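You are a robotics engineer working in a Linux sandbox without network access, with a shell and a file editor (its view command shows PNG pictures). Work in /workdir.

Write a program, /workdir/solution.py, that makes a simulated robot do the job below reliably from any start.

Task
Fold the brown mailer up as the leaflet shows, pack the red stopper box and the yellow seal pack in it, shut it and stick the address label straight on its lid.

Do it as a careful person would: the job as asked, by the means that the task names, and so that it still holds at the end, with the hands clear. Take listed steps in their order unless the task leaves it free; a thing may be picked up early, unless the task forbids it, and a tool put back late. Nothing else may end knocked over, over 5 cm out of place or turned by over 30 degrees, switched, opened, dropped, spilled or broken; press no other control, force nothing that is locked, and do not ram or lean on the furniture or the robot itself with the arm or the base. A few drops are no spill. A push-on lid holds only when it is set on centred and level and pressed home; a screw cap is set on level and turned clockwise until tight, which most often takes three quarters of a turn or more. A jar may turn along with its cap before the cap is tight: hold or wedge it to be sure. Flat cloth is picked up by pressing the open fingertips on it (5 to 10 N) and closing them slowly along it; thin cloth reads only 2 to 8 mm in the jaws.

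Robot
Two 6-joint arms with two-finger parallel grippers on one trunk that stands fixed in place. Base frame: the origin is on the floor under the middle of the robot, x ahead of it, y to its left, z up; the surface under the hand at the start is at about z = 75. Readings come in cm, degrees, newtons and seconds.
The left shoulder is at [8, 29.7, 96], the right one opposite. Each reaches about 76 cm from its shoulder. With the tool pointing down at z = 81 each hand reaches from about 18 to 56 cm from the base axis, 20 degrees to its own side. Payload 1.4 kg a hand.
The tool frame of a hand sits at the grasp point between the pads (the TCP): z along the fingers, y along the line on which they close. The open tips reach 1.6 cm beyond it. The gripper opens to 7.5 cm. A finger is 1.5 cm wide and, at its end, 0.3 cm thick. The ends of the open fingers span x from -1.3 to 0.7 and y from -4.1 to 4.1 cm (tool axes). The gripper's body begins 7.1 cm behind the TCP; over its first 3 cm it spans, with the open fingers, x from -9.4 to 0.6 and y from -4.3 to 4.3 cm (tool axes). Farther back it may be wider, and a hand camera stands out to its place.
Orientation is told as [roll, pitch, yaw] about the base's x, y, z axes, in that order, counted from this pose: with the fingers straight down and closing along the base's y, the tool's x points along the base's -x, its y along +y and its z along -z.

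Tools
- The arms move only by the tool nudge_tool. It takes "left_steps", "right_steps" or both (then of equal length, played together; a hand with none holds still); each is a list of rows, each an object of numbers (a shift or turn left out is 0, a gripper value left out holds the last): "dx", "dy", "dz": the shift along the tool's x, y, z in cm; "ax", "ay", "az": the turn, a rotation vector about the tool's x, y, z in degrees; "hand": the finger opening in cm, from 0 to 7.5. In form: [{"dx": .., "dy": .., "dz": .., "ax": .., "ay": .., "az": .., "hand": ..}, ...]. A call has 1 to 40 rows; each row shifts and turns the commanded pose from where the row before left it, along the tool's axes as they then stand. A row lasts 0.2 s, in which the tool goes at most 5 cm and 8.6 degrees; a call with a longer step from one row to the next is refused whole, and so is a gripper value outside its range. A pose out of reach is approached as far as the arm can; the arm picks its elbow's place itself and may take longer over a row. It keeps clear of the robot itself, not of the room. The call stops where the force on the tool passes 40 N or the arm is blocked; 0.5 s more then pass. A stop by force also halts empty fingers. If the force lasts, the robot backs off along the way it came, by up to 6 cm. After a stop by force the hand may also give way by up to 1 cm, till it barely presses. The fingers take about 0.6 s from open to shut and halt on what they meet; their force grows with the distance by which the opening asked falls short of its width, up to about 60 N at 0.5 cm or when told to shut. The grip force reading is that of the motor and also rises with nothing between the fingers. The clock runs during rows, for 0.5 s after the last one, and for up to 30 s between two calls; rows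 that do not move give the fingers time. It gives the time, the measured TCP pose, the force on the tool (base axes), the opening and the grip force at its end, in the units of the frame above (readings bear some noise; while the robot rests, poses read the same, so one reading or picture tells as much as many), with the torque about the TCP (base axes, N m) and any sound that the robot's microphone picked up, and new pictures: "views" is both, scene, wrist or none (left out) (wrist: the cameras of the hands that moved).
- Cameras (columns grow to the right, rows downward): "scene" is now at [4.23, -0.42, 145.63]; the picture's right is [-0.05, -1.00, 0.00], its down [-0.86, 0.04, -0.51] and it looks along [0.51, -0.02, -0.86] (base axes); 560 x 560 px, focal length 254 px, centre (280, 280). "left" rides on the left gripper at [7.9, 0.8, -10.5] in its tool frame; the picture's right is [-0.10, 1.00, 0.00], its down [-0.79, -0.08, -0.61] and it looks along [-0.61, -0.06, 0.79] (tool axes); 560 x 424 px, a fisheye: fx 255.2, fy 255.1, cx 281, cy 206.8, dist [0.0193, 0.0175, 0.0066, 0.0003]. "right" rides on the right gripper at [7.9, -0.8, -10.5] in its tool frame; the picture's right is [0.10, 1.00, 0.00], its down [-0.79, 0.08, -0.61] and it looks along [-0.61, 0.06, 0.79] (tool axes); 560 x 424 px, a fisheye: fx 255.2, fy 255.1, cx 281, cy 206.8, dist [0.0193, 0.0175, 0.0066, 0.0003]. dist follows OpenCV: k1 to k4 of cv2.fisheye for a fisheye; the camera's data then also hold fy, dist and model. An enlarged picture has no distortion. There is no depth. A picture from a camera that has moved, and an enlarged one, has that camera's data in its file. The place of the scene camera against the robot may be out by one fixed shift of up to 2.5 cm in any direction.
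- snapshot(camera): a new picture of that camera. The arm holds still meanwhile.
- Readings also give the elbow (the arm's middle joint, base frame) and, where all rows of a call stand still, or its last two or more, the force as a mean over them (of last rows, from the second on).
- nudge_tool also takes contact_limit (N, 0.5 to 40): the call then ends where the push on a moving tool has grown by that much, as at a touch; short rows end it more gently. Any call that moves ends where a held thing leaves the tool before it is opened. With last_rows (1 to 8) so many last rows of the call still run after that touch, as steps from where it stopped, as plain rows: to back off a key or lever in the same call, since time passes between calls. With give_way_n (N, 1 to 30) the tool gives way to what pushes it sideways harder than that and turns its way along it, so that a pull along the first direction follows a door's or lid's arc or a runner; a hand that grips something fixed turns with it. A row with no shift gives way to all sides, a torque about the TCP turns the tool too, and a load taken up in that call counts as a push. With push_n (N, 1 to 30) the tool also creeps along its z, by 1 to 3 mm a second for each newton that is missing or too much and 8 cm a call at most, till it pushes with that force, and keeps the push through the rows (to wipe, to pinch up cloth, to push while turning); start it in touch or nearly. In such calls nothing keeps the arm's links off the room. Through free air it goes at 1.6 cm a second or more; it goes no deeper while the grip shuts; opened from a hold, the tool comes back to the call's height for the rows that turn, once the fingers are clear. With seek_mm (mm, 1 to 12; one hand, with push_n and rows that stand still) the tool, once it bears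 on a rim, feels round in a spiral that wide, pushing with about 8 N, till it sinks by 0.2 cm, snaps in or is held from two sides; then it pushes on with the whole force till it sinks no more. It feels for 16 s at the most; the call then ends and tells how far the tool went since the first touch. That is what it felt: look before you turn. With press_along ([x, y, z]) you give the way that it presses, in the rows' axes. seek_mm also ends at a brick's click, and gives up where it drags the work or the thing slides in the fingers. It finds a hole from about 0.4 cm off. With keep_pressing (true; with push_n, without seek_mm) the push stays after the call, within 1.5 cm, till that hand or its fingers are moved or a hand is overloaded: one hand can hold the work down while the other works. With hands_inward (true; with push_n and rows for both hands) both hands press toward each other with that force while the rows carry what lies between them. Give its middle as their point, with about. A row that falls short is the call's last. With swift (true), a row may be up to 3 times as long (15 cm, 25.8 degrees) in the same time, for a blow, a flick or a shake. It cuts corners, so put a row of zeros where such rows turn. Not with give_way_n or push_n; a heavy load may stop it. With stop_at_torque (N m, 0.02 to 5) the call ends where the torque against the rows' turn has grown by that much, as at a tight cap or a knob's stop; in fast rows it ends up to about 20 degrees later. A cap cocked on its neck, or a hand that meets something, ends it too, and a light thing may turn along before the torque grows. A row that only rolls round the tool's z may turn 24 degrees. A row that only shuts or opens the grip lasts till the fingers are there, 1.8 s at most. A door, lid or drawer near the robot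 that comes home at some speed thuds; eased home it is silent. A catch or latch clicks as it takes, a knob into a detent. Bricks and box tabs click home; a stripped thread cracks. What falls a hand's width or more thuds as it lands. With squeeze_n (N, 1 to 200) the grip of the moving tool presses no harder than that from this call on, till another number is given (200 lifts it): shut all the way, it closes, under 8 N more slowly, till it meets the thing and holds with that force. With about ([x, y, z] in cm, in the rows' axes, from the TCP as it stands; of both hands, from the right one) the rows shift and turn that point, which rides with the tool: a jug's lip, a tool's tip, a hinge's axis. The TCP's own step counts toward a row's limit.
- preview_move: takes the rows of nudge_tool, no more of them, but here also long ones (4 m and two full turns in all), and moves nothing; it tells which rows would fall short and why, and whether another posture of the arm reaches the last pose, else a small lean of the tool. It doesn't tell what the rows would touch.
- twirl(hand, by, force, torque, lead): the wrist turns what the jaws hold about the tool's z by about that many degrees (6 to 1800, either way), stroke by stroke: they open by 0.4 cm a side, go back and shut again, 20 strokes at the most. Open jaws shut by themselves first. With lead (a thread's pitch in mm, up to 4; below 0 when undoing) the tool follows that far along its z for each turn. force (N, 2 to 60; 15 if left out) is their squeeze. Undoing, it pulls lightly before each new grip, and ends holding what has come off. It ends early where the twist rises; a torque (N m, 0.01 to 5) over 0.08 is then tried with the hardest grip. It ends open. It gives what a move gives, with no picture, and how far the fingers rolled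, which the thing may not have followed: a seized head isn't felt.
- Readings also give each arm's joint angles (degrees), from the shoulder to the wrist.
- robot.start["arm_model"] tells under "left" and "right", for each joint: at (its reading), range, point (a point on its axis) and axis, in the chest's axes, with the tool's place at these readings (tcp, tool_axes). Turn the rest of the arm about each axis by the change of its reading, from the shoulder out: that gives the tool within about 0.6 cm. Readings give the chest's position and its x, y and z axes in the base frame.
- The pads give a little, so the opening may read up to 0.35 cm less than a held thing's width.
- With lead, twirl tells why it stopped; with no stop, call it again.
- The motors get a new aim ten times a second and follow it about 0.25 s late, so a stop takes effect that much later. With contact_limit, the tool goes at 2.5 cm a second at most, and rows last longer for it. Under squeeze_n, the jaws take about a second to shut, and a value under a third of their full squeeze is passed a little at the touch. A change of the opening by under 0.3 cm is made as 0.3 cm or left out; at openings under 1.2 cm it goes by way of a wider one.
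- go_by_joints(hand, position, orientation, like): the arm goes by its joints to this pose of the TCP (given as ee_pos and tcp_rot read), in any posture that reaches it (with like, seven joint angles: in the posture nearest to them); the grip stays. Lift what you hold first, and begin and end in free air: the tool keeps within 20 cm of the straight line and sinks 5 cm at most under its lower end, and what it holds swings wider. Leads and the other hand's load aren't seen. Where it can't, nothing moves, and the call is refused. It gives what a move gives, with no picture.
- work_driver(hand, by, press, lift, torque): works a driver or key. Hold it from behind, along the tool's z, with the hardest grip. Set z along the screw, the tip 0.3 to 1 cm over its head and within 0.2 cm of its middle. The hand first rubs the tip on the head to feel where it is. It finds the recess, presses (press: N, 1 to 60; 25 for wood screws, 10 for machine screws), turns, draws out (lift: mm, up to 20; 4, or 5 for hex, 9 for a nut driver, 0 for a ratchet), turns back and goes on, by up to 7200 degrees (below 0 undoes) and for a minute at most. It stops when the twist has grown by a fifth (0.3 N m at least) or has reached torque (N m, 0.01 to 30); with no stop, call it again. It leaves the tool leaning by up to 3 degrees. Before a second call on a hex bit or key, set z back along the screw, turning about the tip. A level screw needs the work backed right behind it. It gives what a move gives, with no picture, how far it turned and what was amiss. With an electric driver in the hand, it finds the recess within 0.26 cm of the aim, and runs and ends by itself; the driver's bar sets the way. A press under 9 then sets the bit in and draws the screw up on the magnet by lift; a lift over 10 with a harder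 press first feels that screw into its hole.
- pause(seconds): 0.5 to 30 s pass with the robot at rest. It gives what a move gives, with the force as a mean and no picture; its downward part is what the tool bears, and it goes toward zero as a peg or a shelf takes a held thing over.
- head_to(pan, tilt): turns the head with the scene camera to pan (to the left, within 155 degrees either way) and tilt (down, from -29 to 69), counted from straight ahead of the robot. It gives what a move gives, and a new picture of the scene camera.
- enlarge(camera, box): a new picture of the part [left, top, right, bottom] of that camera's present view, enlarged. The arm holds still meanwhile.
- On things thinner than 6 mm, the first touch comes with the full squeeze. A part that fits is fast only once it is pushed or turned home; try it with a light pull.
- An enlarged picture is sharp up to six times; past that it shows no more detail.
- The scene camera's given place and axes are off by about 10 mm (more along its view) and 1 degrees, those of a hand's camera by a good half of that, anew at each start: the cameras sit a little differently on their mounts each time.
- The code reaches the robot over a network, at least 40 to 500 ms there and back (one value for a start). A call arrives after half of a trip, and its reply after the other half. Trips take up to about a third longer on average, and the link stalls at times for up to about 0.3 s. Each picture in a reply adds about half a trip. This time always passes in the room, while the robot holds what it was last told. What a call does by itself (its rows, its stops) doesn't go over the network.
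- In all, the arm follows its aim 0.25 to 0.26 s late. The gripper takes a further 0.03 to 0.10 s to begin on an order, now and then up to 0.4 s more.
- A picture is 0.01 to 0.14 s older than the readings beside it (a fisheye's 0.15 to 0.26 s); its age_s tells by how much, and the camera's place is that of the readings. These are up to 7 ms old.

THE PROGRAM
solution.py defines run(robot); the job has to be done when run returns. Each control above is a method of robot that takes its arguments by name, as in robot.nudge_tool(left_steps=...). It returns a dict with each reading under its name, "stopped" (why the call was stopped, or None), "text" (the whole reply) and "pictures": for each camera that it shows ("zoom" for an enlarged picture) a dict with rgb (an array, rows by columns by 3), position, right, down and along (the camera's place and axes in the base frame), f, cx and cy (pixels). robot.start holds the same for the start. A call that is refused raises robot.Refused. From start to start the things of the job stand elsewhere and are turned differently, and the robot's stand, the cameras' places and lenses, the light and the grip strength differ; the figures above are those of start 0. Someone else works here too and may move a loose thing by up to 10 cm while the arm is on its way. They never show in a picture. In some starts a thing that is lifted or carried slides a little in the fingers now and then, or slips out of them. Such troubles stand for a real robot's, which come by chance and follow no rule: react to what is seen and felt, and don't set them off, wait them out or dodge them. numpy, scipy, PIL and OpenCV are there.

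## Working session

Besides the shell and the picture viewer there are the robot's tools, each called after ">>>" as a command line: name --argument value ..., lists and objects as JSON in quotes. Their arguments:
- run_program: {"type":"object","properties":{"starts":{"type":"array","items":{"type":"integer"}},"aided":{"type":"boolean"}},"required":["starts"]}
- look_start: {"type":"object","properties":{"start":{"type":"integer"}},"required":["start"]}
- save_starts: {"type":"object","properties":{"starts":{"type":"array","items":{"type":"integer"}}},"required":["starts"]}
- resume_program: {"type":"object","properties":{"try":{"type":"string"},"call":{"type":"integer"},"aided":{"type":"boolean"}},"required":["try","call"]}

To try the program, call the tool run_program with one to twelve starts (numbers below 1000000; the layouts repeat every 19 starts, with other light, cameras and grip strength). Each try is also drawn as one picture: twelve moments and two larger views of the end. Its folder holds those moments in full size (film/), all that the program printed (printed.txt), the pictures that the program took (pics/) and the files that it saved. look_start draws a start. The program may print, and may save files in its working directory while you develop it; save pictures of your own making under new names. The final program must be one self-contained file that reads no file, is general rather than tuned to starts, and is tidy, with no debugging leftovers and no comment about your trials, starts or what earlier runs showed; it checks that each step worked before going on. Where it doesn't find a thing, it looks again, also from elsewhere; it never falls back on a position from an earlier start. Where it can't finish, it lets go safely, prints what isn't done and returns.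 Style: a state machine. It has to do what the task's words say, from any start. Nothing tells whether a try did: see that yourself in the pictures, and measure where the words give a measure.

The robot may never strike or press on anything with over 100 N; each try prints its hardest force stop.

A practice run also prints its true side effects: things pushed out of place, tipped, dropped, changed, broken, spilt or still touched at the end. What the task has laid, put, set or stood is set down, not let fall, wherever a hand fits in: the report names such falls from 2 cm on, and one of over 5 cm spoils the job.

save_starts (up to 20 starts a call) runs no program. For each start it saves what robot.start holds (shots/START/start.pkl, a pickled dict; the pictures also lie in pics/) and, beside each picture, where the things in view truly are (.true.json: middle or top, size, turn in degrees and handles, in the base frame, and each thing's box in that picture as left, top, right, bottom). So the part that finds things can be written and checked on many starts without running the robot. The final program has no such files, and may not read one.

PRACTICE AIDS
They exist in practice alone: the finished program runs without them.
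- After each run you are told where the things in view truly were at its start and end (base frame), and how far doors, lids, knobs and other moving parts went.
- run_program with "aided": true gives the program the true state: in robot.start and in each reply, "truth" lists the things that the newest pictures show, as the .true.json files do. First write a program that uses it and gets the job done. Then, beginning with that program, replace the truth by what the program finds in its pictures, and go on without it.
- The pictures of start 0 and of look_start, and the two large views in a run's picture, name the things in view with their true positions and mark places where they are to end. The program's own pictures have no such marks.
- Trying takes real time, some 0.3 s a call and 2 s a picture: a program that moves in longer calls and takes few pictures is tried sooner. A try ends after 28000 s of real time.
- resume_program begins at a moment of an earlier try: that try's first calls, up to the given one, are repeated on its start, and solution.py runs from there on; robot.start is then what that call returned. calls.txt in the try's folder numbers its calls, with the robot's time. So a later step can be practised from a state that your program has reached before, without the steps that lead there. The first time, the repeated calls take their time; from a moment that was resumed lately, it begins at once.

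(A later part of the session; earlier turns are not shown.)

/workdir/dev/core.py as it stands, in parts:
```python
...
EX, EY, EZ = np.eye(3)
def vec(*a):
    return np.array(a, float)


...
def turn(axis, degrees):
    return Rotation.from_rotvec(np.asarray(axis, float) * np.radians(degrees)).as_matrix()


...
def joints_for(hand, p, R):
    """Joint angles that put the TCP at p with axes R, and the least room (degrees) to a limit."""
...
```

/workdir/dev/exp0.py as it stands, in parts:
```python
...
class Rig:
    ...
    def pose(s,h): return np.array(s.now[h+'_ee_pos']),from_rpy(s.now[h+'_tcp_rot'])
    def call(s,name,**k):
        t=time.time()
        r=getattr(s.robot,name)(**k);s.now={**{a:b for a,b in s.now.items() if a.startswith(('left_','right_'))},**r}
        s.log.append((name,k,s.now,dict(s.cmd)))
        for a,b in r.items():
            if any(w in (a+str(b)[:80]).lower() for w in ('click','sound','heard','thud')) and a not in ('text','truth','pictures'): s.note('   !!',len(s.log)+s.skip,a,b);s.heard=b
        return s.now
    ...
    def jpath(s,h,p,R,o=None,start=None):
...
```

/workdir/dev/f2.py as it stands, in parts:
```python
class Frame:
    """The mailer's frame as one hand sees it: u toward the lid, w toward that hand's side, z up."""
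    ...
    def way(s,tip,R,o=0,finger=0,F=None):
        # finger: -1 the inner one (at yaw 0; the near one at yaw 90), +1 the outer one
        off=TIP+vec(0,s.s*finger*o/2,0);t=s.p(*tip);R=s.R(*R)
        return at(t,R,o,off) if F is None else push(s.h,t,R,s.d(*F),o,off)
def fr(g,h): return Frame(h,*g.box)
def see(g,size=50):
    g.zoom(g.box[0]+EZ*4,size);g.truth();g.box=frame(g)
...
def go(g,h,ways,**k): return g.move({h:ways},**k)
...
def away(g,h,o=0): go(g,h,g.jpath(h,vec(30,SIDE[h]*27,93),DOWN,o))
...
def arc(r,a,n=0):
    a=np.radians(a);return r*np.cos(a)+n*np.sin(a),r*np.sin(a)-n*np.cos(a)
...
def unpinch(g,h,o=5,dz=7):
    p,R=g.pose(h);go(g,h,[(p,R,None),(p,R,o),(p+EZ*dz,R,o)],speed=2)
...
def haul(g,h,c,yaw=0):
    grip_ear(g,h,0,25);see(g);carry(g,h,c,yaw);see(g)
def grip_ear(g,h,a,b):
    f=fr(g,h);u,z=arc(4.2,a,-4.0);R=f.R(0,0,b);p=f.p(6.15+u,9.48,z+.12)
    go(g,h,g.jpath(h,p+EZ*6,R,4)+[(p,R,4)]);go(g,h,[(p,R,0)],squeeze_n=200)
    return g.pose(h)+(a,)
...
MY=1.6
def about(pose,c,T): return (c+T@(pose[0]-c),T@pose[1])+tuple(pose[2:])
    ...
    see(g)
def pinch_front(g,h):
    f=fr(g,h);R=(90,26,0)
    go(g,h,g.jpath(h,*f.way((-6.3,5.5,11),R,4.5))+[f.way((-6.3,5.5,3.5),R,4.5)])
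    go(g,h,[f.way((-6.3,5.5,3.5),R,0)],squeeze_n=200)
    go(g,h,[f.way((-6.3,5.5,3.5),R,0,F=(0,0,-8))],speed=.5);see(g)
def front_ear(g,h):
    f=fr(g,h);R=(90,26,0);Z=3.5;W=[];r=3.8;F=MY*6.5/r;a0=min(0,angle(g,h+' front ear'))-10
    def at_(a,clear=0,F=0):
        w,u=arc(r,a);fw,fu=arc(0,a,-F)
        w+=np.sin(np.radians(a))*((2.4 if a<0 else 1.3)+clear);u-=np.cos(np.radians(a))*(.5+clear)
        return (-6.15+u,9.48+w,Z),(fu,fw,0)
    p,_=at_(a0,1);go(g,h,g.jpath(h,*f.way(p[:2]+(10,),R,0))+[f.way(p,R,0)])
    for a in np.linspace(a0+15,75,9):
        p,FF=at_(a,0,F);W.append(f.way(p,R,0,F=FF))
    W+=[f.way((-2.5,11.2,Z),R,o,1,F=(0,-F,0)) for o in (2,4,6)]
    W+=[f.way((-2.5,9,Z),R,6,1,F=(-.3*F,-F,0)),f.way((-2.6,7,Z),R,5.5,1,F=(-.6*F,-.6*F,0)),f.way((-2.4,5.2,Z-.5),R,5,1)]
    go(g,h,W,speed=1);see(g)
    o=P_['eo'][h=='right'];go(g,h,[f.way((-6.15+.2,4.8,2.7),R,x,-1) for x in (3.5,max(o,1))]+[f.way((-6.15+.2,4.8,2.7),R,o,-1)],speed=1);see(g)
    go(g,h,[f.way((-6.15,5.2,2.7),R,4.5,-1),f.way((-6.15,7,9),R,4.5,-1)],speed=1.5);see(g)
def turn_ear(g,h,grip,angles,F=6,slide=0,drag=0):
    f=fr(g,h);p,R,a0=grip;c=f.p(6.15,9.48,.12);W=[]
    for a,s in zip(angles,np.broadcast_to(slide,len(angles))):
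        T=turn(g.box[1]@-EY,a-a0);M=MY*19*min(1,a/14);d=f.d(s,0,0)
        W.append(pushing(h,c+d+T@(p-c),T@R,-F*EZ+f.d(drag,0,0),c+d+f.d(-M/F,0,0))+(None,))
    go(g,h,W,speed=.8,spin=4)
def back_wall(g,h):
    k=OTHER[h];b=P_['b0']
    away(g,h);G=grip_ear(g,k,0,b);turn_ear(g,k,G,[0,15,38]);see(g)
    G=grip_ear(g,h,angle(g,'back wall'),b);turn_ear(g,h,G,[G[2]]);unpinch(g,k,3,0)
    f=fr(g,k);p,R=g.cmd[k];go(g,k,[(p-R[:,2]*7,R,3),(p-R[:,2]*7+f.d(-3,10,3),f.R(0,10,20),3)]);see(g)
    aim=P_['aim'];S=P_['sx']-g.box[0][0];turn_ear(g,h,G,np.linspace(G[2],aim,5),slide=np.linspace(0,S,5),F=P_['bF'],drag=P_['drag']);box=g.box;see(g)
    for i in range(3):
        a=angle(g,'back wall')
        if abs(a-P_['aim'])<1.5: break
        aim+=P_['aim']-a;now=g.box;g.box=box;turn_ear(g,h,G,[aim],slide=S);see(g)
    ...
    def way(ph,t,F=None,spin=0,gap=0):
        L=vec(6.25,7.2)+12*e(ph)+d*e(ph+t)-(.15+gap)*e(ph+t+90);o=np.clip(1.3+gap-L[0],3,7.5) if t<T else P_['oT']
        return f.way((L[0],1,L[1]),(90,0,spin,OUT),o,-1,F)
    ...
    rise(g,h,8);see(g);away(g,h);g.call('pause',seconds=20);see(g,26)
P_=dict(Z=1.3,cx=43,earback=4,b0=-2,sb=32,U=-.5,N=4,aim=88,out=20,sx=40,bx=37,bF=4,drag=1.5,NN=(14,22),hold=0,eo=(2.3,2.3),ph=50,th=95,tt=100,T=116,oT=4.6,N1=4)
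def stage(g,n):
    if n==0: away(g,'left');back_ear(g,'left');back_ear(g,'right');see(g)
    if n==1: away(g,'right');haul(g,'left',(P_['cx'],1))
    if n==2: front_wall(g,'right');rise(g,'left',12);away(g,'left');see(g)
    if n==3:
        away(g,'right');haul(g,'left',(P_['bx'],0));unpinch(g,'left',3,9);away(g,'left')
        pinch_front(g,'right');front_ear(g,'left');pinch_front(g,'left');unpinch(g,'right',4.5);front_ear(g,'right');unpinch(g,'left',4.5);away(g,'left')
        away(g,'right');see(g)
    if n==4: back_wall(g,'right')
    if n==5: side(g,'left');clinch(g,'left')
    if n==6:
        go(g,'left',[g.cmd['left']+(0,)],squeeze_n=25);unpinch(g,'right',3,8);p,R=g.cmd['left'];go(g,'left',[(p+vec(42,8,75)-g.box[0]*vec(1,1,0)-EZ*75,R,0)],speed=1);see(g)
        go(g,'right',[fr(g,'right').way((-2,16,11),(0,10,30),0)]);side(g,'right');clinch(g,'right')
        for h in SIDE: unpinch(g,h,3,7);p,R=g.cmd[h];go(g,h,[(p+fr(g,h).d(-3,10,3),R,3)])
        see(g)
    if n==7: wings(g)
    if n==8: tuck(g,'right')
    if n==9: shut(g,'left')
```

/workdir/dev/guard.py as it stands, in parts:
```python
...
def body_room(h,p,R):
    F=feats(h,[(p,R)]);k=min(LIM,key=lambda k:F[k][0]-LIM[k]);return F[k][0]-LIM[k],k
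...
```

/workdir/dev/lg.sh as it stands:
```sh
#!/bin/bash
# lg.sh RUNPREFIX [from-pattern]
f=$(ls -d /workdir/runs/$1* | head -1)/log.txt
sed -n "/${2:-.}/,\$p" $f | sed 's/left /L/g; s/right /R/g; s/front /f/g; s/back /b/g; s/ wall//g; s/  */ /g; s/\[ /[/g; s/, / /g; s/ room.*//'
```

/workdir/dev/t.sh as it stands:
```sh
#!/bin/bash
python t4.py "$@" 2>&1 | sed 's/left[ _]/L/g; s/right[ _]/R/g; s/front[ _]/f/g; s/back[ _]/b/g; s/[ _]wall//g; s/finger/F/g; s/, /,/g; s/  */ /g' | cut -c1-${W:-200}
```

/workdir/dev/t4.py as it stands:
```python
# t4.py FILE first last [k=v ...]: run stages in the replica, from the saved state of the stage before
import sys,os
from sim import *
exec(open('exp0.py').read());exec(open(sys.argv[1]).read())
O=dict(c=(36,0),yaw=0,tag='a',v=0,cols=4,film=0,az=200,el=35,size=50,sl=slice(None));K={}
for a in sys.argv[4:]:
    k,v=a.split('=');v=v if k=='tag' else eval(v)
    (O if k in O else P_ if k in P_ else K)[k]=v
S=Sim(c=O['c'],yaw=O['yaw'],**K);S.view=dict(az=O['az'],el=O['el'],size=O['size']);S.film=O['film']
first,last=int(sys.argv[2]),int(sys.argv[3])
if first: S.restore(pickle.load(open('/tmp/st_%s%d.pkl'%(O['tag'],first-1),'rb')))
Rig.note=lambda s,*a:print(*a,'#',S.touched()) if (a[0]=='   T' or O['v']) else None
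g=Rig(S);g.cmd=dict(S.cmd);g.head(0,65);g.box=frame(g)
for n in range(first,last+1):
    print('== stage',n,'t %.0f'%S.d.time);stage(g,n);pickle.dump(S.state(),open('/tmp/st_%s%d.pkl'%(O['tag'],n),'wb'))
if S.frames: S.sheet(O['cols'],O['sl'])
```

View /tmp/a.png

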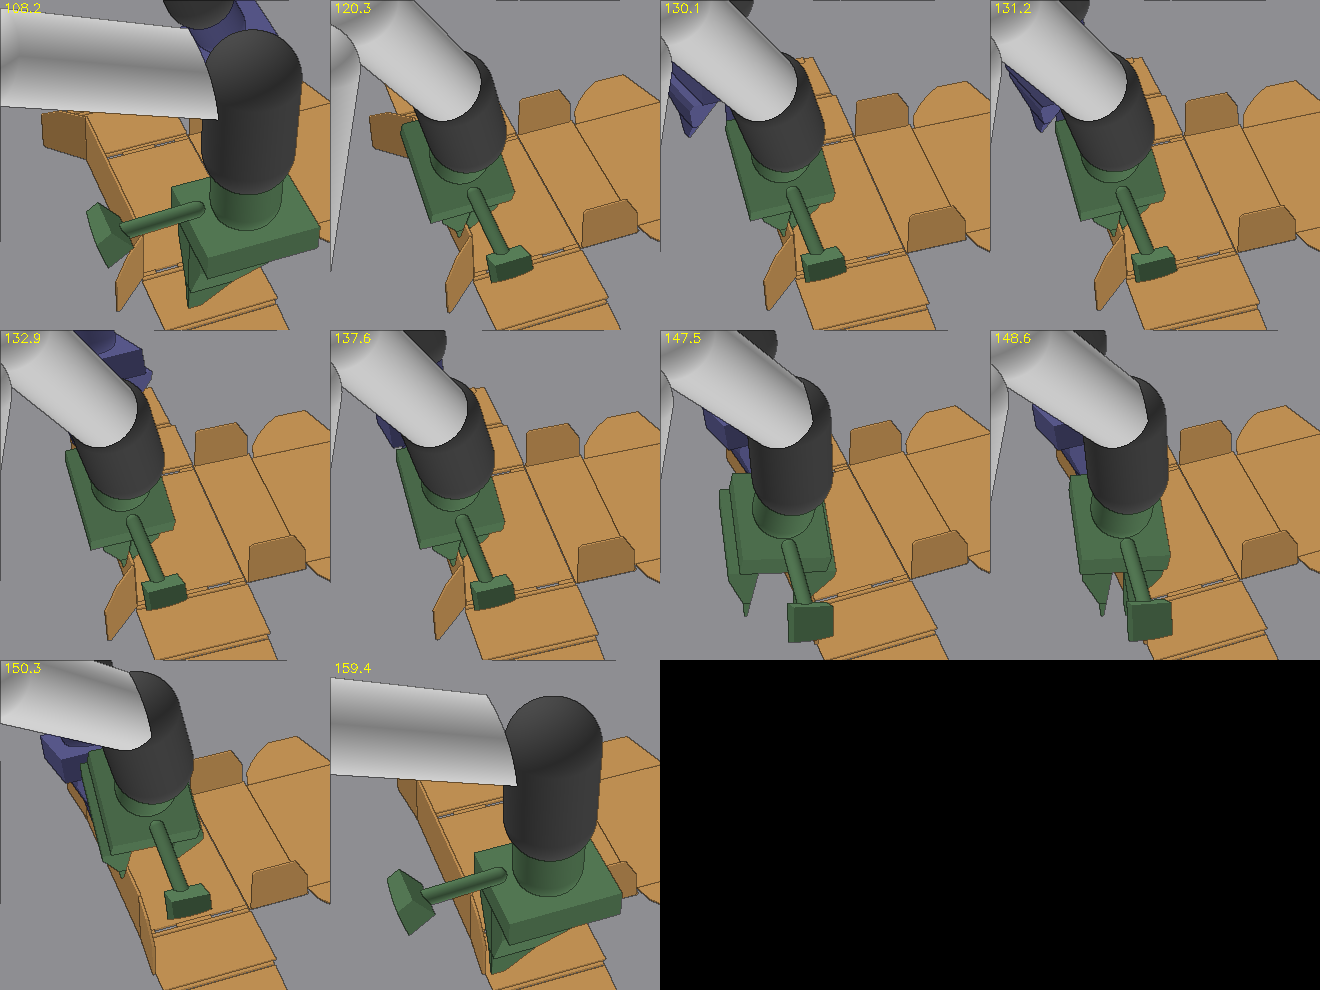

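```bash
cd /workdir/dev && grep -n "def front_ear" -A14 f1.py | cut -c1-220; python - <<'E'
s=open('f2.py').read()
a=s.index('def front_ear');b=s.index('def turn_ear')
s=s[:a]+'''def front_ear(g,h):
    f=fr(g,h);R=(90,26,0);Z=3.5;r=4.2;F=MY*6.5/r;R0=(20,8,0)
    go(g,h,g.jpath(h,*f.way((-12.3,12.3,10),R0,0))+[f.way((-12.3,12.3,Z),R0,0)])
    W=[f.way((-9.5,12.7,Z),R0,F=(.7*F,.7*F,0)),f.way((-6.5,13.2,Z),R0,F=(F,0,0)),f.way((-4,13,Z),R0,F=(.8*F,-.6*F,0)),f.way((-5.5,15.5,Z),R0),f.way((-5.5,16,Z),R)]
    for a in (30,45,60,75):
        w,u=arc(r,a);fw,fu=arc(0,a,-F);w+=np.sin(np.radians(a))*1.3;u-=np.cos(np.radians(a))*.5
        W.append(f.way((-6.15+u,9.48+w,Z),R,0,F=(fu,fw,0)))
    W+=[f.way((-2.5,11.2,Z),R,o,1,F=(0,-F,0)) for o in (2,4,6)]
    W+=[f.way((-2.5,9,Z),R,6,1,F=(-.3*F,-F,0)),f.way((-2.6,7,Z),R,5.5,1,F=(-.6*F,-.6*F,0)),f.way((-2.4,5.2,Z-.5),R,5,1)]
    go(g,h,W,speed=1);see(g)
    o=P_['eo'][h=='right'];go(g,h,[f.way((-6.15+.2,4.8,2.7),R,x,-1) for x in (3.5,max(o,1))]+[f.way((-6.15+.2,4.8,2.7),R,o,-1)],speed=1);see(g)
    go(g,h,[f.way((-6.15,5.2,2.7),R,4.5,-1),f.way((-6.15,7,9),R,4.5,-1)],speed=1.5);see(g)
'''+s[b:]
open('f2.py','w').write(s)
E
./t.sh f2.py 3 4 tag=d az=250 el=45 size=36 cols=4 sl='slice(1,13)' | head -30
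```

```text
68:def front_ear(g,h):
69-    f=fr(g,h);R=(90,26,0);Z=3.8
70-    go(g,h,g.jpath(h,*f.way((-9,14.5,10),R,0))+[f.way((-9,13.8,Z),R,0)])
71-    W=[]
72-    for a in (0,20,40,60,80):
73-        w,u=arc(3.9,a,.8+a/80)
74-        W.append(f.way((-6.15+u,9.48+w,Z),R,0))
75-    W+=[f.way((-2.6,11,Z),R,o,1) for o in (2,4,6)]
76-    W+=[f.way((-2.6,9,Z),R,6,1),f.way((-3,7.8,Z),R,5.5,1),f.way((-3.8,6.8,Z),R,4,1)]
77-    go(g,h,W,speed=1);see(g)
78-    go(g,h,[f.way((-6.15+.2+o/8,6.5,Z),R,o) for o in (3,2,1)]+[f.way((-6.1,6.5,Z),R,0)],speed=1,squeeze_n=20)
79-    go(g,h,[f.way((-6.1,6.5,Z),R,0,F=(0,0,-4))],speed=.5);see(g)
80-def unear(g,h):
81-    f=fr(g,h);R=(90,26,0);Z=3.8
82-    go(g,h,[f.way((-6.1,6.5,Z),R,0),f.way((-5,7,Z),R,3),f.way((-4.5,8.5,Z+1),R,5.5),f.way((-4.5,11,Z+2),R,5.5),f.way((-4.5,12,10),R,5.5)],speed=1.5)
== stage 3 t 99
 T 5 M [44.5,1.0,75.1] -89 0; fwall 91; Lfear -47; Lbear 90; Rfear -47; Rbear 91 # LFa|Lbear 9,LFb|Lbear 9
 T 7 M [37.2,0.1,75.1] -90 0; fwall 91; Lfear -47; Lbear 90; Rfear -47; Rbear 91 # LFa|Lbear 9,LFb|Lbear 9
 T 13 M [37.5,0.3,75.1] -89 0; fwall 89; Lfear -47; Lbear 91; Rfear -47; Rbear 91 # LFa|Lbear 9,LFb|Lbear 9,fwall|RFa 17,fwall|RFb 73
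 T 17 M [37.7,0.0,75.1] -89 0; fwall 88; Lfear 122; Lbear 91; Rfear -47; Rbear 91 # fwall|RFa 16,fwall|RFb 25,LFa|Lfear 5,LFb|Lfear 5
 T 19 M [38.3,-0.1,75.1] -90 0; fwall 87; Lfear 160; Lbear 91; Rfear -47; Rbear 91 # fwall|LFa 21,fwall|LFb 52,fwall|RFa 20,fwall|RFb 19,LFa|Lfear 53
 T 21 M [37.1,1.2,75.5] -89 2; fwall 89; Lfear 85; Lbear 91; Rfear -47; Rbear 91; Router 2; Rlid wing 1 # fwall|RFa 13,fwall|RFb 26,LFa|Lfear 7,fwall|LFa 9,fwall|LFb 5
 T 25 M [36.9,0.7,75.1] -89 0; fwall 90; Lfear 84; Lbear 91; Rfear -47; Rbear 91 # fwall|RFa 16,fwall|RFb 20,fwall|LFa 15,fwall|LFb 20
 T 30 M [35.8,1.1,75.1] -90 0; fwall 92; Lfear 84; Lbear 91; Rfear 24; Rbear 91 # fwall|LFa 25,fwall|LFb 25,fwall|RFa 11,fwall|RFb 10,RFa|Rfear 6,RFb|Rfear 8
 T 32 M [35.8,1.1,75.1] -90 0; fwall 92; Lfear 84; Lbear 91; Rfear 24; Rbear 91 # fwall|LFa 16,fwall|LFb 16,fwall|RFb 2
 T 34 M [35.8,1.1,75.1] -90 0; fwall 92; Lfear 84; Lbear 91; Rfear 24; Rbear 91 # fwall|LFa 19,fwall|LFb 22,fwall|RFb 11
 T 38 M [35.8,1.1,75.1] -90 0; fwall 91; Lfear 84; Lbear 91; Rfear 24; Rbear 91 # fwall|LFa 8,fwall|LFb 9
== stage 4 t 169
 T 43 M [36.0,1.2,75.1] -89 0; fwall 91; bwall 35; lid -1; Lfear 84; Lbear 90; Rfear 24; Rbear 91 # LFa|Lbear 13,LFb|Lbear 18
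 T 49 M [35.8,1.2,75.1] -89 0; fwall 91; bwall 29; lid -1; Lfear 84; Lbear 91; Rfear 24; Rbear 90 # LFa|Lbear 14,LFb|Lbear 18,RFa|Rbear 16,RFb|Rbear 19
 T 51 M [36.6,1.0,75.1] -83 0; fwall 91; bwall 72; Lfear 84; Lbear 91; Rfear 24; Rbear 94 # RFa|Rbear 18,RFb|Rbear 22
 T 53 M [36.5,1.6,75.5] -77 3; fwall 91; bwall 83; Lfear 84; Lbear 91; Rfear 24; Rbear 97 # RFa|Rbear 12,RFb|Rbear 21,Rcam|table 36
 T 55 M [35.7,2.3,76.3] -72 10; fwall 91; bwall 81; Lfear 84; Lbear 91; Louter 1; Rfear 24; Rbear 97 # Rcam|table 80,RFa|Rbear 10,RFb|Rbear 9,LFb|Llid_wing 3
 T 57 M [35.6,1.5,78.7] -76 23; fwall 91; bwall 82; lid -2; Lfear 84; Lbear 91; Louter 8; Llid wing -2; Rfear 24; Rbear 98 # !GUARD right|fore-deck 17,Rcam|table 134,LFb|Llid_wing 12,RFa|Rbear 22,RFb|
```

```bash
cd /workdir/dev && cat dry.py | head -40; cat guard.py | head -40; ./t.sh f2.py 3 3 tag=d v=1 | grep -A1 -E "STOP|NOT" | head
```

```text
import sys
from core import *
from guard import body_room,arm_room
class Dry:
    class Refused(Exception): pass
    def __init__(s,c,yaw,cmd=None):
        s.c,s.yaw=c,yaw;s.cmd=cmd or {h:(vec(30,27*k,93),DOWN) for h,k in SIDE.items()};s.open={h:0 for h in SIDE};s.n=0;s.reset();s.start=s.reply()
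    def reset(s): s.worst={'reach':(99,''),'body':(99,''),'arms':(99,'')}
    def low(s,k,d,w):
        if d<s.worst[k][0]: s.worst[k]=(d,'%s@%d'%(w,s.n))
    def reply(s):
        r={'time':0,'stopped':None,'pictures':{'scene':dict(position=vec(4,0,146),right=-EY,down=vec(-.86,0,-.51),along=vec(.51,0,-.86),f=250,cx=280,cy=280)}}
        for h in SIDE: r.update({h+'_ee_pos':s.cmd[h][0],h+'_tcp_rot':to_rpy(s.cmd[h][1]),h+'_ft_force':[0,0,0],h+'_opening':s.open[h]})
        r['truth']=[dict(name='brown mailer',centre=[*s.c,75.1],yaw=s.yaw-90,tilt=0)];return r
    def nudge_tool(s,left_steps=None,right_steps=None,**k):
        rows={h:r for h,r in (('left',left_steps),('right',right_steps)) if r};s.n+=1;N=len(next(iter(rows.values())))
        for i in range(N):
            for h,rr in rows.items():
                w=rr[i];p,R=s.cmd[h];s.cmd[h]=(p+R@vec(*[w.get(k,0) for k in ('dx','dy','dz')]),R@from_rotvec(vec(*[w.get(k,0) for k in ('ax','ay','az')])));s.open[h]=w.get('hand',s.open[h])
            if i%3==0 or i==N-1:
                for h in rows:
                    q,room=joints_for(h,*s.cmd[h]);m=np.minimum(q-JOINT_LOW,JOINT_HIGH-q);s.low('reach',room,h[0]+(' q%d'%m.argmin() if m.min()==room else ' len'))
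                    d,k=body_room(h,*s.cmd[h]);s.low('body',d,h[0]+' '+'-'.join(k))
                d,k=arm_room(s.cmd['left'],s.cmd['right'],s.open['left'],s.open['right']);s.low('arms',d-2,'-'.join(k))
        return s.reply()
    def pause(s,**k):
        if hasattr(s,'g'): o,M=s.g.box;s.c=o[:2];s.yaw=np.degrees(np.arctan2(M[1,0],M[0,0]))
        return s.reply()
    head_to=enlarge=pause
    def report(s):
        t='  '.join('%s %5.1f %-16s'%(k,*v) for k,v in s.worst.items());s.reset();s.n=0;return t
if __name__=='__main__':
    import itertools
    exec(open('exp0.py').read());exec(open(sys.argv[1]).read());Rig.note=lambda s,*a:None
    K={a.split('=')[0]:eval(a.split('=')[1]) for a in sys.argv[4:]};K={k:v if type(v)==list else [v] for k,v in K.items()}
    for combo in itertools.product(*K.values()):
        O=dict(c=(40,3),yaw=0);O.update(zip(K,combo));P_.update(O);S=Dry(O['c'],O['yaw']);g=Rig(S);g.head(0,65);g.box=frame(g);S.g=g
        for n in range(int(sys.argv[2]),int(sys.argv[3])+1):
            stage(g,n);print(*combo,'| st',n,S.report())
from fitg import parts,segd
from core import *
def feats(h,poses):
    A=parts(h,poses);n=len(poses);F={};s=SIDE[h]
    rep=lambda *a:np.tile(vec(*a),(n,1))
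    B=dict(trunk=(rep(0,0,20),rep(0,0,140)),base=(rep(6,30*s,86),rep(6,30*s,96)),upper=A['upper'])
    t=np.linspace(0,1,5)[:,None,None]
    for a in A:
        if a=='upper': continue
        g=a.rstrip('12')
        def put(b,d): F[g,b]=np.minimum(F.get((g,b),1e9),d)
        for b in B:
            if not (a=='fore' and b=='upper'): put(b,segd(*A[a],*B[b]))
        p=A[a][0]+t*(A[a][1]-A[a][0]);dx=p[...,0]-13.5;dz=p[...,2]-84
        put('deck',(np.hypot(np.maximum(dx,0),np.maximum(dz,0))+np.minimum(np.maximum(dx,dz),0)).min(0))
    return F
if __name__=='__main__':
    import pickle,re,collections
    ok=[];bad=[]
    for W,r in pickle.load(open('../runs/016_start9/prev.pkl','rb')):
        ms=re.findall(r'(left|right) hand would fall short: row (\d+)[^(]*\(row \d+: ([^;]*);',r)
        n=len(W['left']);first=min([int(m[1]) for m in ms]+[n+1])
        ok+=W['left'][max(7,first-6):first-1]
        if ms and 'body' in ms[0][2] and first>8: bad.append(W['left'][first-1])
    Fo,Fb=feats('left',ok),feats('left',bad)
    lo={k:np.percentile(Fo[k],.3) for k in Fo};m=np.array([Fb[k]-lo[k] for k in Fo]);K=list(Fo);c=collections.Counter(m.argmin(0))
    for i,n in c.most_common(): print(K[i],n,'least ok %.1f'%lo[K[i]],np.round(np.percentile(m[i][m.argmin(0)==i],[0,25,50,75,100]),1))
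    un=np.where(m.min(0)>2.5)[0];print(len(un))
    for i in un[:14]: print(np.round(bad[i][0]),np.round(to_rpy(bad[i][1])),np.round(joints_for('left',*bad[i])[0]))
LIM={('f','deck'):4.3,('b','deck'):6.3,('cam','deck'):4.5,('w','deck'):4.8,('link','deck'):7,('fore','deck'):9,('motor','deck'):7,('cam','base'):8,('f','base'):9.3,('b','base'):9.3,('w','base'):9.3,('link','base'):10,('cam','upper'):6.2,('f','upper'):8,('w','upper'):8,('b','upper'):8,('motor','upper'):9.5,('link','upper'):9.2}
def body_room(h,p,R):
    F=feats(h,[(p,R)]);k=min(LIM,key=lambda k:F[k][0]-LIM[k]);return F[k][0]-LIM[k],k
RAD=dict(upper=3.5,fore=3.5,link=3.8,motor=3,cam=2.3,f=1,w=1,b=1.3)
def arm_room(L,R,ol=7.5,orr=7.5):
    A,B=parts('left',[L],ol),parts('right',[R],orr);ka,kb=list(A),list(B)
    a=np.array([A[k][:,0] for k in ka]);b=np.array([B[k][:,0] for k in kb]);i,j=np.meshgrid(range(len(ka)),range(len(kb)),indexing='ij');i,j=i.ravel(),j.ravel()
    r=np.array([RAD[k.rstrip('12')] for k in ka]);d=segd(a[i,0],a[i,1],b[j,0],b[j,1])-r[i]-r[j];m=d.argmin();return d[m],(ka[i[m]],kb[j[m]])
```

```bash
cd /workdir/dev && sed -i 's/R0=(20,8,0)/R0=(0,8,P_["eb"])/; s/^P_=dict(/P_=dict(eb=12,/' f2.py && python dry.py f2.py 3 3 eb=[0,12,25] bx=[37,40] && ./t.sh f2.py 3 3 tag=d az=180 el=75 size=36 cols=6 film=5 sl='slice(-26,-8)' | tail -6
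```

```text
0 37 | st 3 reach  23.9 r q3@1            body   2.7 l cam-deck@10     arms   0.4 b1-w2@22        
0 40 | st 3 reach  23.9 r q3@26           body   4.5 l cam-deck@10     arms   0.3 w1-b2@13        
12 37 | st 3 reach  23.9 r q3@26           body   0.1 l cam-deck@10     arms   0.4 w1-b2@13        
12 40 | st 3 reach  23.9 l q3@25           body   1.5 l cam-deck@10     arms   0.3 w1-b2@13        
25 37 | st 3 reach  22.0 l q2@10           body  -2.6 l cam-deck@11     arms   0.4 b1-w2@22        
25 40 | st 3 reach  23.9 r q3@26           body  -1.9 l cam-deck@10     arms   0.3 b1-w2@22        
 T 21 M [37.1,1.2,75.5] -89 2; fwall 89; Lfear 85; Lbear 91; Rfear -47; Rbear 91; Router 2; Rlid wing 1 # fwall|RFa 13,fwall|RFb 25,LFa|Lfear 6,fwall|LFb 8,fwall|LFa 7
 T 25 M [36.9,0.7,75.1] -89 0; fwall 90; Lfear 85; Lbear 91; Rfear -47; Rbear 91 # fwall|RFa 23,fwall|RFb 23,fwall|LFa 15,fwall|LFb 16
 T 30 M [35.7,1.1,75.1] -90 0; fwall 92; Lfear 85; Lbear 91; Rfear 21; Rbear 91 # fwall|LFa 19,fwall|LFb 26,fwall|RFa 14,fwall|RFb 18,RFa|Rfear 4,RFb|Rfear 7
 T 32 M [35.8,1.1,75.1] -90 0; fwall 92; Lfear 85; Lbear 91; Rfear 21; Rbear 91 # fwall|LFa 16,fwall|LFb 17,fwall|RFb 1
 T 34 M [35.8,1.1,75.1] -90 0; fwall 92; Lfear 85; Lbear 91; Rfear 21; Rbear 91 # fwall|LFa 17,fwall|LFb 18,fwall|RFb 12
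 T 38 M [35.8,1.1,75.1] -90 0; fwall 91; Lfear 85; Lbear 91; Rfear 21; Rbear 91 # fwall|LFa 8,fwall|LFb 8
```

View /tmp/a.png

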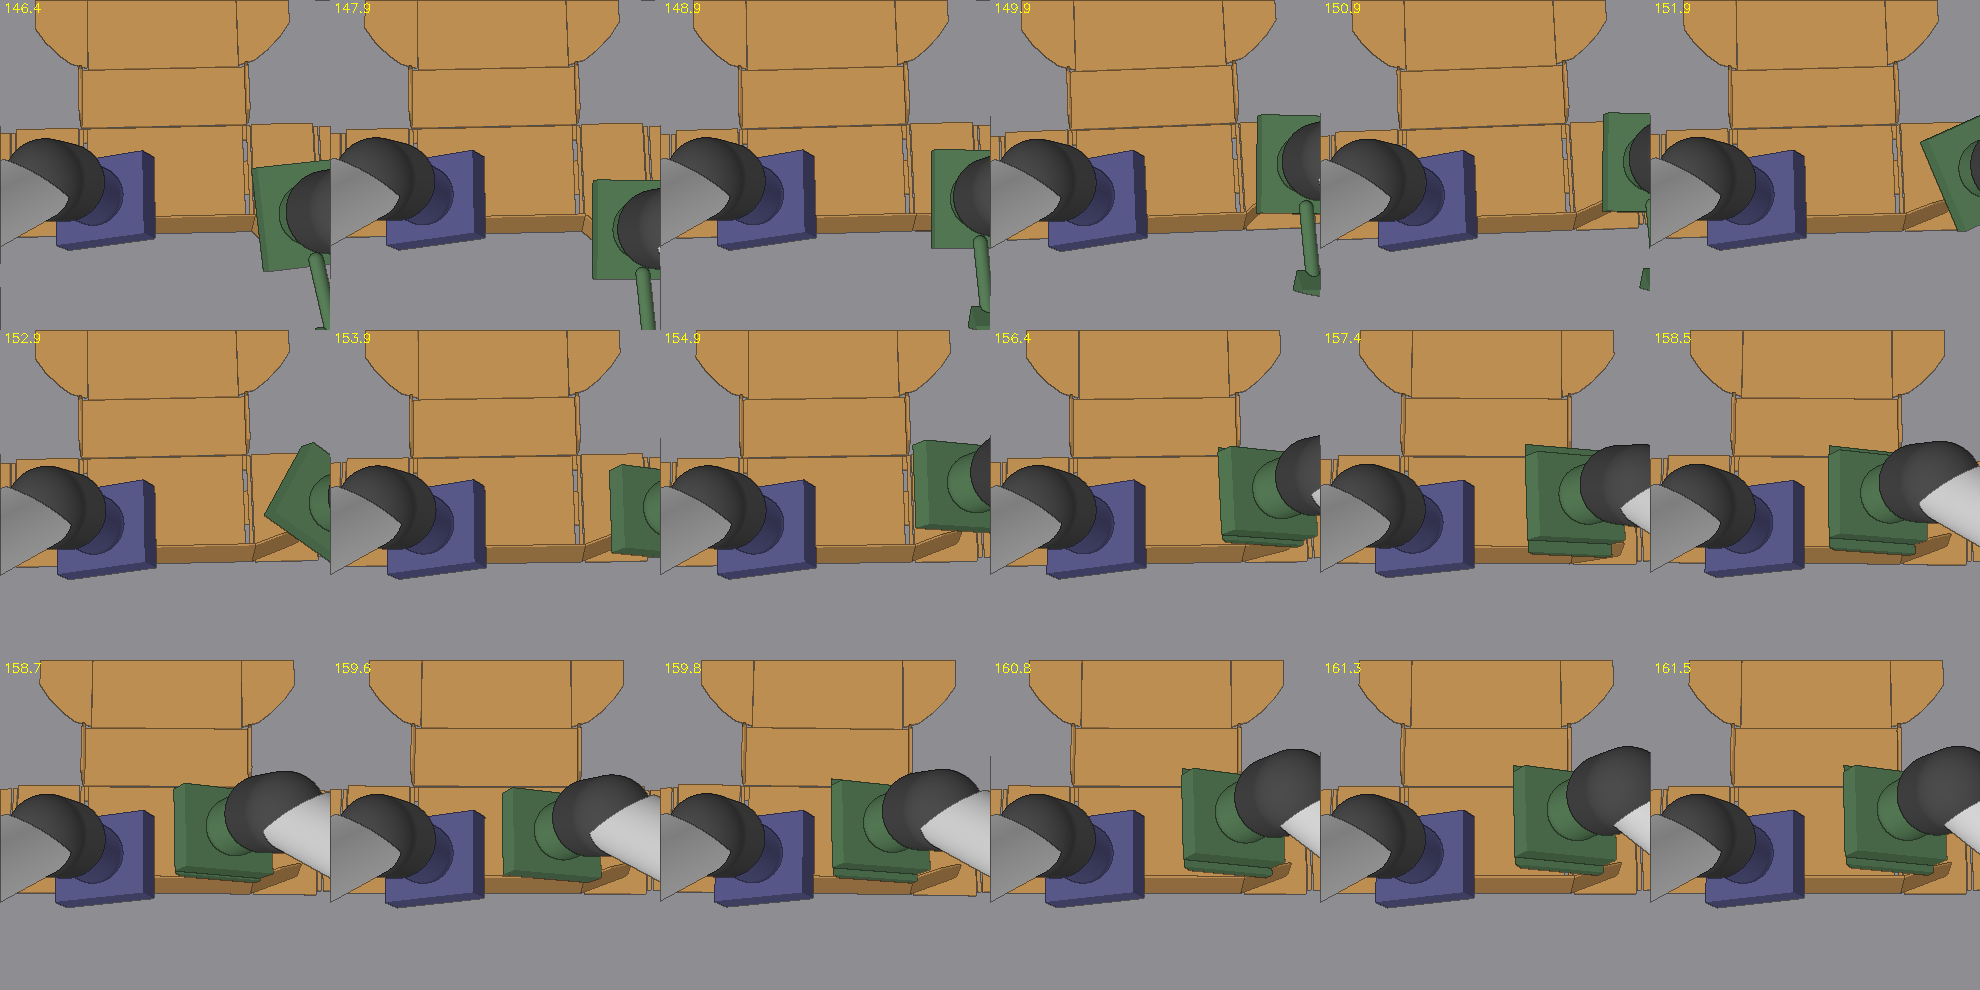

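```bash
cd /workdir/dev && cat > /tmp/r1.py <<'E'
from core import *
from guard import *
exec(open('exp0.py').read());exec(open('f2.py').read())
def ear_pose(f,e,lean,o,r=3.7,z=3.8):
    P=f.way((-6.15,9.48+r,z),(-90,-lean,0),o);return about(P,f.p(-6.15,9.48,0),turn(EZ,-f.s*e))
for c in ((37,0),(40,0),(43,0),(40,6),(40,-6)):
  for lean in (-10,0,10,20):
    f=Frame('left',vec(*c,75),np.eye(3));out=[]
    for e in (-20,-10,0,10,20,60,90,120,160):
        p,R,_=ear_pose(f,e,lean,0);out.append('%d:%3.0f/%2.0f'%(e,joints_for('left',p,R)[1],body_room('left',p,R)[0]))
    print(c,lean,*out)
E
PYTHONPATH=. python /tmp/r1.py; ./lg.sh 024_start9 | sed -n 40,75p | cut -c1-150
```

```text
 T 38 M [43.1 0.7 77.9] -90.0 10; Lbear 92; bwall -1; lid 10; Lfear 1
39 Lt 77.7 at [53.59 9.47 79.45] err [0.31 -0.38 0.33] [-1.4 -0.1 -0.2] F [3.9 -2.9 0.9] o 0.2
 T 40 M [43.1 0.7 76.6] -90.0 10; Lbear 92; fwall 3; Llid wing 2; bwall 10; Louter 2; lid 1; Lfear 1
41 Lt 79.9 at [53.55 9.49 86.97] err [-0.04 0.02 -0.48] [0.1 0.6 0.1] F [-0.7 0.3 -0.9] o 3.0
42 Lt 82.5 at [45.31 4.24 78.49] err [-0.07 -0. 0.5 ] [-0.2 -0.1 0.7] F [-2.8 1.4 1.7] o 0.0
43 Lt 86.1 at [45.17 4.24 77.08] err [3.37 -3.22 5.26] [-8. -6.7 0.2] F [0.6 -0.1 16.7] o 0.0
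 T 44 M [43.3 0.6 75.5] -89.0 3; fwall 15; bwall 3; Lbear 90; Louter 1; Lfear 1; Rbear 90
45 Rt 89.3 at [39.37 -3.53 83.69] err [-1.54 -0.45 -1.42] [-1.8 3.7 1.1] F [-5.3 -1.4 -0.1] o 7.5
 T 46 M [43.5 0.5 75.1] -88.0 0; fwall 91; Lbear 90; Lfear 1; Rbear 90
47 Rt 92.9 at [42.53 -3.32 80.54] err [2.07 1.95 5.53] [3.4 -8.4 -0.3] F [-12.6 -4.0 23.2] o 7.44
 T 48 M [43.5 0.5 75.1] -88.0 0; fwall 150; Rfear -37; Lbear 90; Lfear -37; Rbear 90
49 Rt 97.3 at [38.35 -11.24 90.12] err [-0.17 -0.18 0.03] [-0.1 0. -0.1] F [-2.8 -0.7 -0.8] o 7.5
 T 50 M [43.5 0.5 75.1] -88.0 0; Lbear 90; fwall 80; Rfear -23; Lfear -23; Rbear 90
51 Lt 100.1 at [45.11 4.29 88.33] err [-0.19 0.07 -0.55] [0.1 0.5 -0.2] F [0.3 -0.1 -0.6] o 0.0
52 Lt 102.9 at [30.05 26.94 92.94] err [0.05 -0.06 -0.06] [-0.1 -0.1 -0.2] F [2.3 -0.1 0.5] o 0.0
 T 53 M [43.5 0.5 75.1] -88.0 0; Rfear -23; fwall 80; Rbear 90; Lfear -23
== stage 3
54 Rt 106.6 at [30.17 -26.91 92.96] err [0.17 0.09 -0.04] [0.2 0. 0.4] F [1.6 0.8 0.9] o 0.0
55 Lt 109.8 at [53.63 10.35 79.49] err [0.12 0.01 0.37] [-0.2 0.1 -0.4] F [1.6 -0.6 0.6] o 4.0
56 Lt 110.9 at [53.71 10.17 79.32] err [0.2 -0.17 0.2 ] [-0.9 -0.4 0.2] F [0.1 -0.1 -0.3] o 0.2
 T 57 M [42.9 1.9 75.2] -93.0 0; Lbear 91; Llid wing 1; Lfear -23; Rbear 90; fwall 80; tuck flap 1
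58 Lt 112.7 at [47.59 9. 79.27] err [0.43 0.02 0.15] [0.1 -0.7 0.1] F [-1.9 2.5 -0.5] o 0.2
 T 59 M [37.4 0.3 75.1] -89.0 0; Lbear 92; Llid wing 1; Lfear -23; Rbear 90; fwall 80
60 Lt 115.0 at [47.57 9.16 87.8 ] err [-0.02 0.16 -0.47] [0.2 0.4 0. ] F [-0.5 0.6 -1.2] o 3.0
61 Lt 117.7 at [30.08 26.98 92.86] err [0.08 -0.02 -0.14] [0.3 0.2 -0. ] F [-0.5 -0.6 -0.1] o 0.0
62 Rt 121.7 at [31.4 -6.63 80.12] err [0.18 -0.12 0.18] [0. -0.1 -0.2] F [0.4 0.1 1.0] o 4.54
63 Rt 124.7 at [31.32 -6.67 79.93] err [0.1 -0.16 -0.01] [0.1 -0.1 -0. ] F [0.9 0.4 -0.4] o 0.24
64 Rt 125.9 at [31.32 -6.73 79.9 ] err [0.9 0.68 0.84] [2.3 -1.7 0. ] F [-2.3 -0.2 1.3] o 0.24
65 Lt 129.9 at [28.3 14.94 82.02] err [0.15 0.3 1.78] [0.2 -0.1 1. ] F [-5.0 6.0 22.0] o 0.0
66 Lt 134.7 at [31.66 8.2 80.3 ] err [0.19 0.5 0.06] [0.5 -0.4 0.5] F [0.2 1.7 -0.3] o 3.98
 T 67 M [37.5 0.3 75.1] -90.0 0; Lfear 139; Rfear -23; fwall 88; Lbear 90; Rbear 90
68 Lt 136.3 at [31.62 7.52 80.29] err [0.44 0.13 0.05] [0. -0.7 0.2] F [1.5 -0.7 -0.5] o 2.24
69 Lt 137.5 at [31.17 7.64 80.11] err [0.81 -0.64 0.73] [-1.6 -1.5 0.7] F [2.4 0.2 1.8] o 0.68
 T 70 M [37.6 0.2 75.1] -90.0 0; Lfear 172; Rfear -23; fwall 88; Lbear 90; Rbear 90
71 Rt 139.7 at [31.22 -6.96 86.53] err [-0.08 -0.28 -0.35] [-0.2 0.4 -0.1] F [-1.5 -0.3 -1.7] o 5.0
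72 Rt 141.9 at [29.99 -14.91 80.78] err [1.39 -0.61 0.54] [-0.9 -2.5 -2.3] F [2.7 -1.1 3.6] o 0.24Traceback (most recent call last):
  File "/tmp/r1.py", line 1, in <module>
    from core import *
  File "/workdir/dev/core.py", line 2, in <module>
    import cv2
ModuleNotFoundError: No module named 'cv2'
```

```bash
cd /workdir/dev && python - < /tmp/r1.py
```

```text
(37, 0) -10 -20:-18/ 4 -10: -5/ 6 0:  7/ 8 10: 18/ 9 20: 29/10 60: 40/13 90: 31/13 120: 26/13 160: 29/10
(37, 0) 0 -20:-22/ 5 -10:-10/ 6 0:  1/ 8 10: 12/ 9 20: 23/10 60: 47/10 90: 43/10 120: 41/11 160: 42/10
(37, 0) 10 -20:-27/ 6 -10:-16/ 7 0: -5/ 8 10:  6/ 9 20: 17/ 9 60: 53/ 8 90: 55/ 7 120: 56/ 9 160: 55/ 9
(37, 0) 20 -20:-32/ 7 -10:-21/ 8 0:-11/ 8 10: -0/ 8 20: 10/ 8 60: 52/ 5 90: 54/ 5 120: 54/ 6 160: 54/ 8
(40, 0) -10 -20:-15/ 6 -10: -3/ 9 0:  9/11 10: 20/12 20: 31/13 60: 35/15 90: 26/15 120: 21/13 160: 25/13
(40, 0) 0 -20:-19/ 7 -10: -7/ 9 0:  4/11 10: 15/12 20: 25/13 60: 43/13 90: 39/13 120: 37/14 160: 39/13
(40, 0) 10 -20:-24/ 9 -10:-13/10 0: -2/11 10:  9/12 20: 19/12 60: 51/10 90: 52/10 120: 53/11 160: 53/12
(40, 0) 20 -20:-29/10 -10:-18/11 0: -8/11 10:  3/11 20: 13/11 60: 55/ 8 90: 60/ 7 120: 60/ 9 160: 60/11
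(43, 0) -10 -20:-13/ 9 -10: -1/12 0: 11/14 10: 22/15 20: 32/16 60: 31/16 90: 20/14 120: 15/12 160: 21/16
(43, 0) 0 -20:-17/10 -10: -5/12 0:  6/14 10: 17/15 20: 27/16 60: 40/16 90: 35/15 120: 33/16 160: 36/16
(43, 0) 10 -20:-21/11 -10:-10/13 0:  1/14 10: 11/14 20: 22/15 60: 48/13 90: 49/13 120: 50/14 160: 49/15
(43, 0) 20 -20:-26/12 -10:-16/14 0: -5/14 10:  5/14 20: 16/14 60: 55/11 90: 63/10 120: 66/12 160: 63/14
(40, 6) -10 -20: -2/ 6 -10: 10/ 9 0: 21/11 10: 31/12 20: 41/13 60: 37/15 90: 30/15 120: 27/14 160: 33/13
(40, 6) 0 -20: -7/ 7 -10:  4/ 9 0: 15/11 10: 25/12 20: 35/13 60: 46/13 90: 43/13 120: 42/14 160: 44/13
(40, 6) 10 -20:-13/ 9 -10: -2/10 0:  9/11 10: 19/12 20: 29/12 60: 55/10 90: 56/10 120: 57/11 160: 56/12
(40, 6) 20 -20:-19/10 -10: -9/11 0:  2/11 10: 12/11 20: 23/11 60: 52/ 8 90: 52/ 7 120: 51/ 9 160: 52/11
(40, -6) -10 -20:-26/ 6 -10:-13/ 9 0: -1/11 10: 10/12 20: 21/13 60: 32/15 90: 20/15 120: 11/11 160: 14/13
(40, -6) 0 -20:-29/ 7 -10:-17/ 9 0: -5/11 10:  6/12 20: 16/13 60: 39/13 90: 34/13 120: 31/14 160: 32/13
(40, -6) 10 -20:-32/ 9 -10:-21/10 0:-10/11 10:  1/12 20: 11/12 60: 45/10 90: 47/10 120: 48/11 160: 47/12
(40, -6) 20 -20:-36/10 -10:-26/11 0:-16/11 10: -5/11 20:  5/11 60: 48/ 8 90: 59/ 7 120: 64/ 9 160: 63/11
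```

```bash
cd /workdir/dev && python - <<'E'
s=open('f2.py').read()
a=s.index('def pinch_front');b=s.index('def turn_ear')
s=s[:a]+'''def ear_pose(f,e,o,r=3.7,z=3.8,du=0):
    P=f.way((-6.15+du,9.48+r,z),(-90,0,0),o);return about(P,f.p(-6.15,9.48,0),turn(EZ,-f.s*e))
def front_ear(g,h):
    f=fr(g,h);E=P_['E'][h=='right']
    go(g,h,g.jpath(h,*ear_pose(f,10,7.5,2.7,10,-1.8))+[ear_pose(f,10,7.5,2.7,3.8,-1.8)])
    go(g,h,[ear_pose(f,10,o,r,3.8,du) for o,r,du in ((6,2.8,-1.4),(4.5,3,-1),(3,3.3,-.5),(1.5,3.6,0),(0,3.7,0),(0,3.7,0))],speed=1,squeeze_n=200);see(g)
    go(g,h,[ear_pose(f,e,0) for e in np.linspace(10,E,11)],speed=1);see(g)
    if P_['ehold']: g.call('pause',seconds=P_['ehold']);see(g)
    go(g,h,[ear_pose(f,e,0) for e in np.linspace(E,90,5)]+[ear_pose(f,90,3),ear_pose(f,90,3,z=9)],speed=1.5);see(g)
'''+s[b:]
a=s.index('    if n==3:');b=s.index('    if n==4:')
s=s[:a]+'''    if n==3:
        haul(g,'right',(P_['bx'],0));front_ear(g,'left');g.G=grip_ear(g,'left',0,P_['b0']);unpinch(g,'right',3,9);see(g);front_ear(g,'right')
'''+s[b:]
s=s.replace("away(g,h);G=grip_ear(g,k,0,b);turn_ear","away(g,h);G=g.pose(k)+(0,);turn_ear").replace('P_=dict(eb=12,','P_=dict(E=(160,160),ehold=0,')
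open('f2.py','w').write(s)
E
./t.sh f2.py 3 4 tag=d az=200 el=50 size=40 cols=6 
```

```text
== stage 3 t 99
 T 4 M [44.5,0.9,75.1] -89 0; fwall 91; Lfear -47; Lbear 91; Rfear -47; Rbear 90 # RFa|Rbear 18,RFb|Rbear 18
 T 6 M [37.2,-0.1,75.1] -90 0; fwall 91; Lfear -47; Lbear 91; Rfear -47; Rbear 90 # RFa|Rbear 18,RFb|Rbear 17
 T 9 M [36.8,-1.0,75.4] -90 1; fwall 90; Lfear 9; Lbear 91; Rfear -47; Rbear 93; Router 1; Rlid wing 1 # RFa|Rbear 18,RFb|Rbear 24,LFa|Lfear 33
 T 11 M [37.0,0.8,75.5] -90 2; fwall 87; bwall 2; Lfear 159; Lbear 91; Llid wing 1; Rfear -47; Rbear 88 # LFa|Lfear 58,RFa|Rbear 22,RFb|Rbear 32,LFb|Lfear 8
 T 13 M [37.1,0.1,75.2] -90 0; fwall 91; Lfear 84; Lbear 91; Rfear -47; Rbear 90 # LFa|Lfear 46,RFa|Rbear 19,RFb|Rbear 27
 T 17 M [37.0,0.2,75.2] -90 0; fwall 91; Lfear 84; Lbear 90; Rfear -47; Rbear 91 # RFa|Rbear 18,RFb|Rbear 23,LFa|Lbear 20,LFb|Lbear 24
 T 20 M [36.9,1.2,75.4] -91 1; fwall 90; Lfear 84; Lbear 92; Llid wing 1; Rfear 10; Rbear 91 # LFa|Lbear 18,LFb|Lbear 20,RFa|Rfear 35
 T 22 M [36.8,-0.6,75.6] -89 1; fwall 88; lid 1; Lfear 84; Lbear 88; Rfear 159; Rbear 91 # RFa|Rfear 61,LFa|Lbear 17,LFb|Lbear 27,RFb|Rfear 10
 T 24 M [37.1,0.2,75.2] -90 0; fwall 91; bwall -1; Lfear 84; Lbear 90; Rfear 84; Rbear 91 # RFa|Rfear 36,LFa|Lbear 19,LFb|Lbear 20
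== stage 4 t 148
 T 27 M [37.4,0.1,75.1] -89 0; fwall 91; bwall 36; lid -1; Lfear 84; Lbear 90; Rfear 84; Rbear 91 # LFa|Lbear 18,LFb|Lbear 19
 T 33 M [36.9,0.2,75.1] -89 0; fwall 91; bwall 29; lid -1; Lfear 84; Lbear 91; Rfear 84; Rbear 90 # LFa|Lbear 15,LFb|Lbear 19,RFa|Rbear 16,RFb|Rbear 19
 T 35 M [37.4,0.1,75.1] -86 0; fwall 91; bwall 74; Lfear 84; Lbear 91; Rfear 84; Rbear 92 # RFa|Rbear 15,RFb|Rbear 19
 T 37 M [37.1,0.3,75.2] -81 0; fwall 91; bwall 86; Lfear 84; Lbear 91; Rfear 86; Rbear 95 # RFa|Rbear 9,RFb|Rbear 8,RFb|Rfear 23,Rcam|table 17
 T 39 M [36.5,0.6,75.5] -77 3; fwall 91; bwall 84; Lfear 84; Lbear 91; Rfear 84; Rbear 96 # Rcam|table 41,RFb|Rfear 7,RFa|Rbear 9,RFb|Rbear 8
 T 41 M [36.0,1.2,76.2] -74 9; fwall 91; bwall 82; Lfear 84; Lbear 91; Rfear 84; Rbear 96 # Rcam|table 76,RFa|Rbear 12,RFb|Rbear 19,LFb|Llid_wing 3
```

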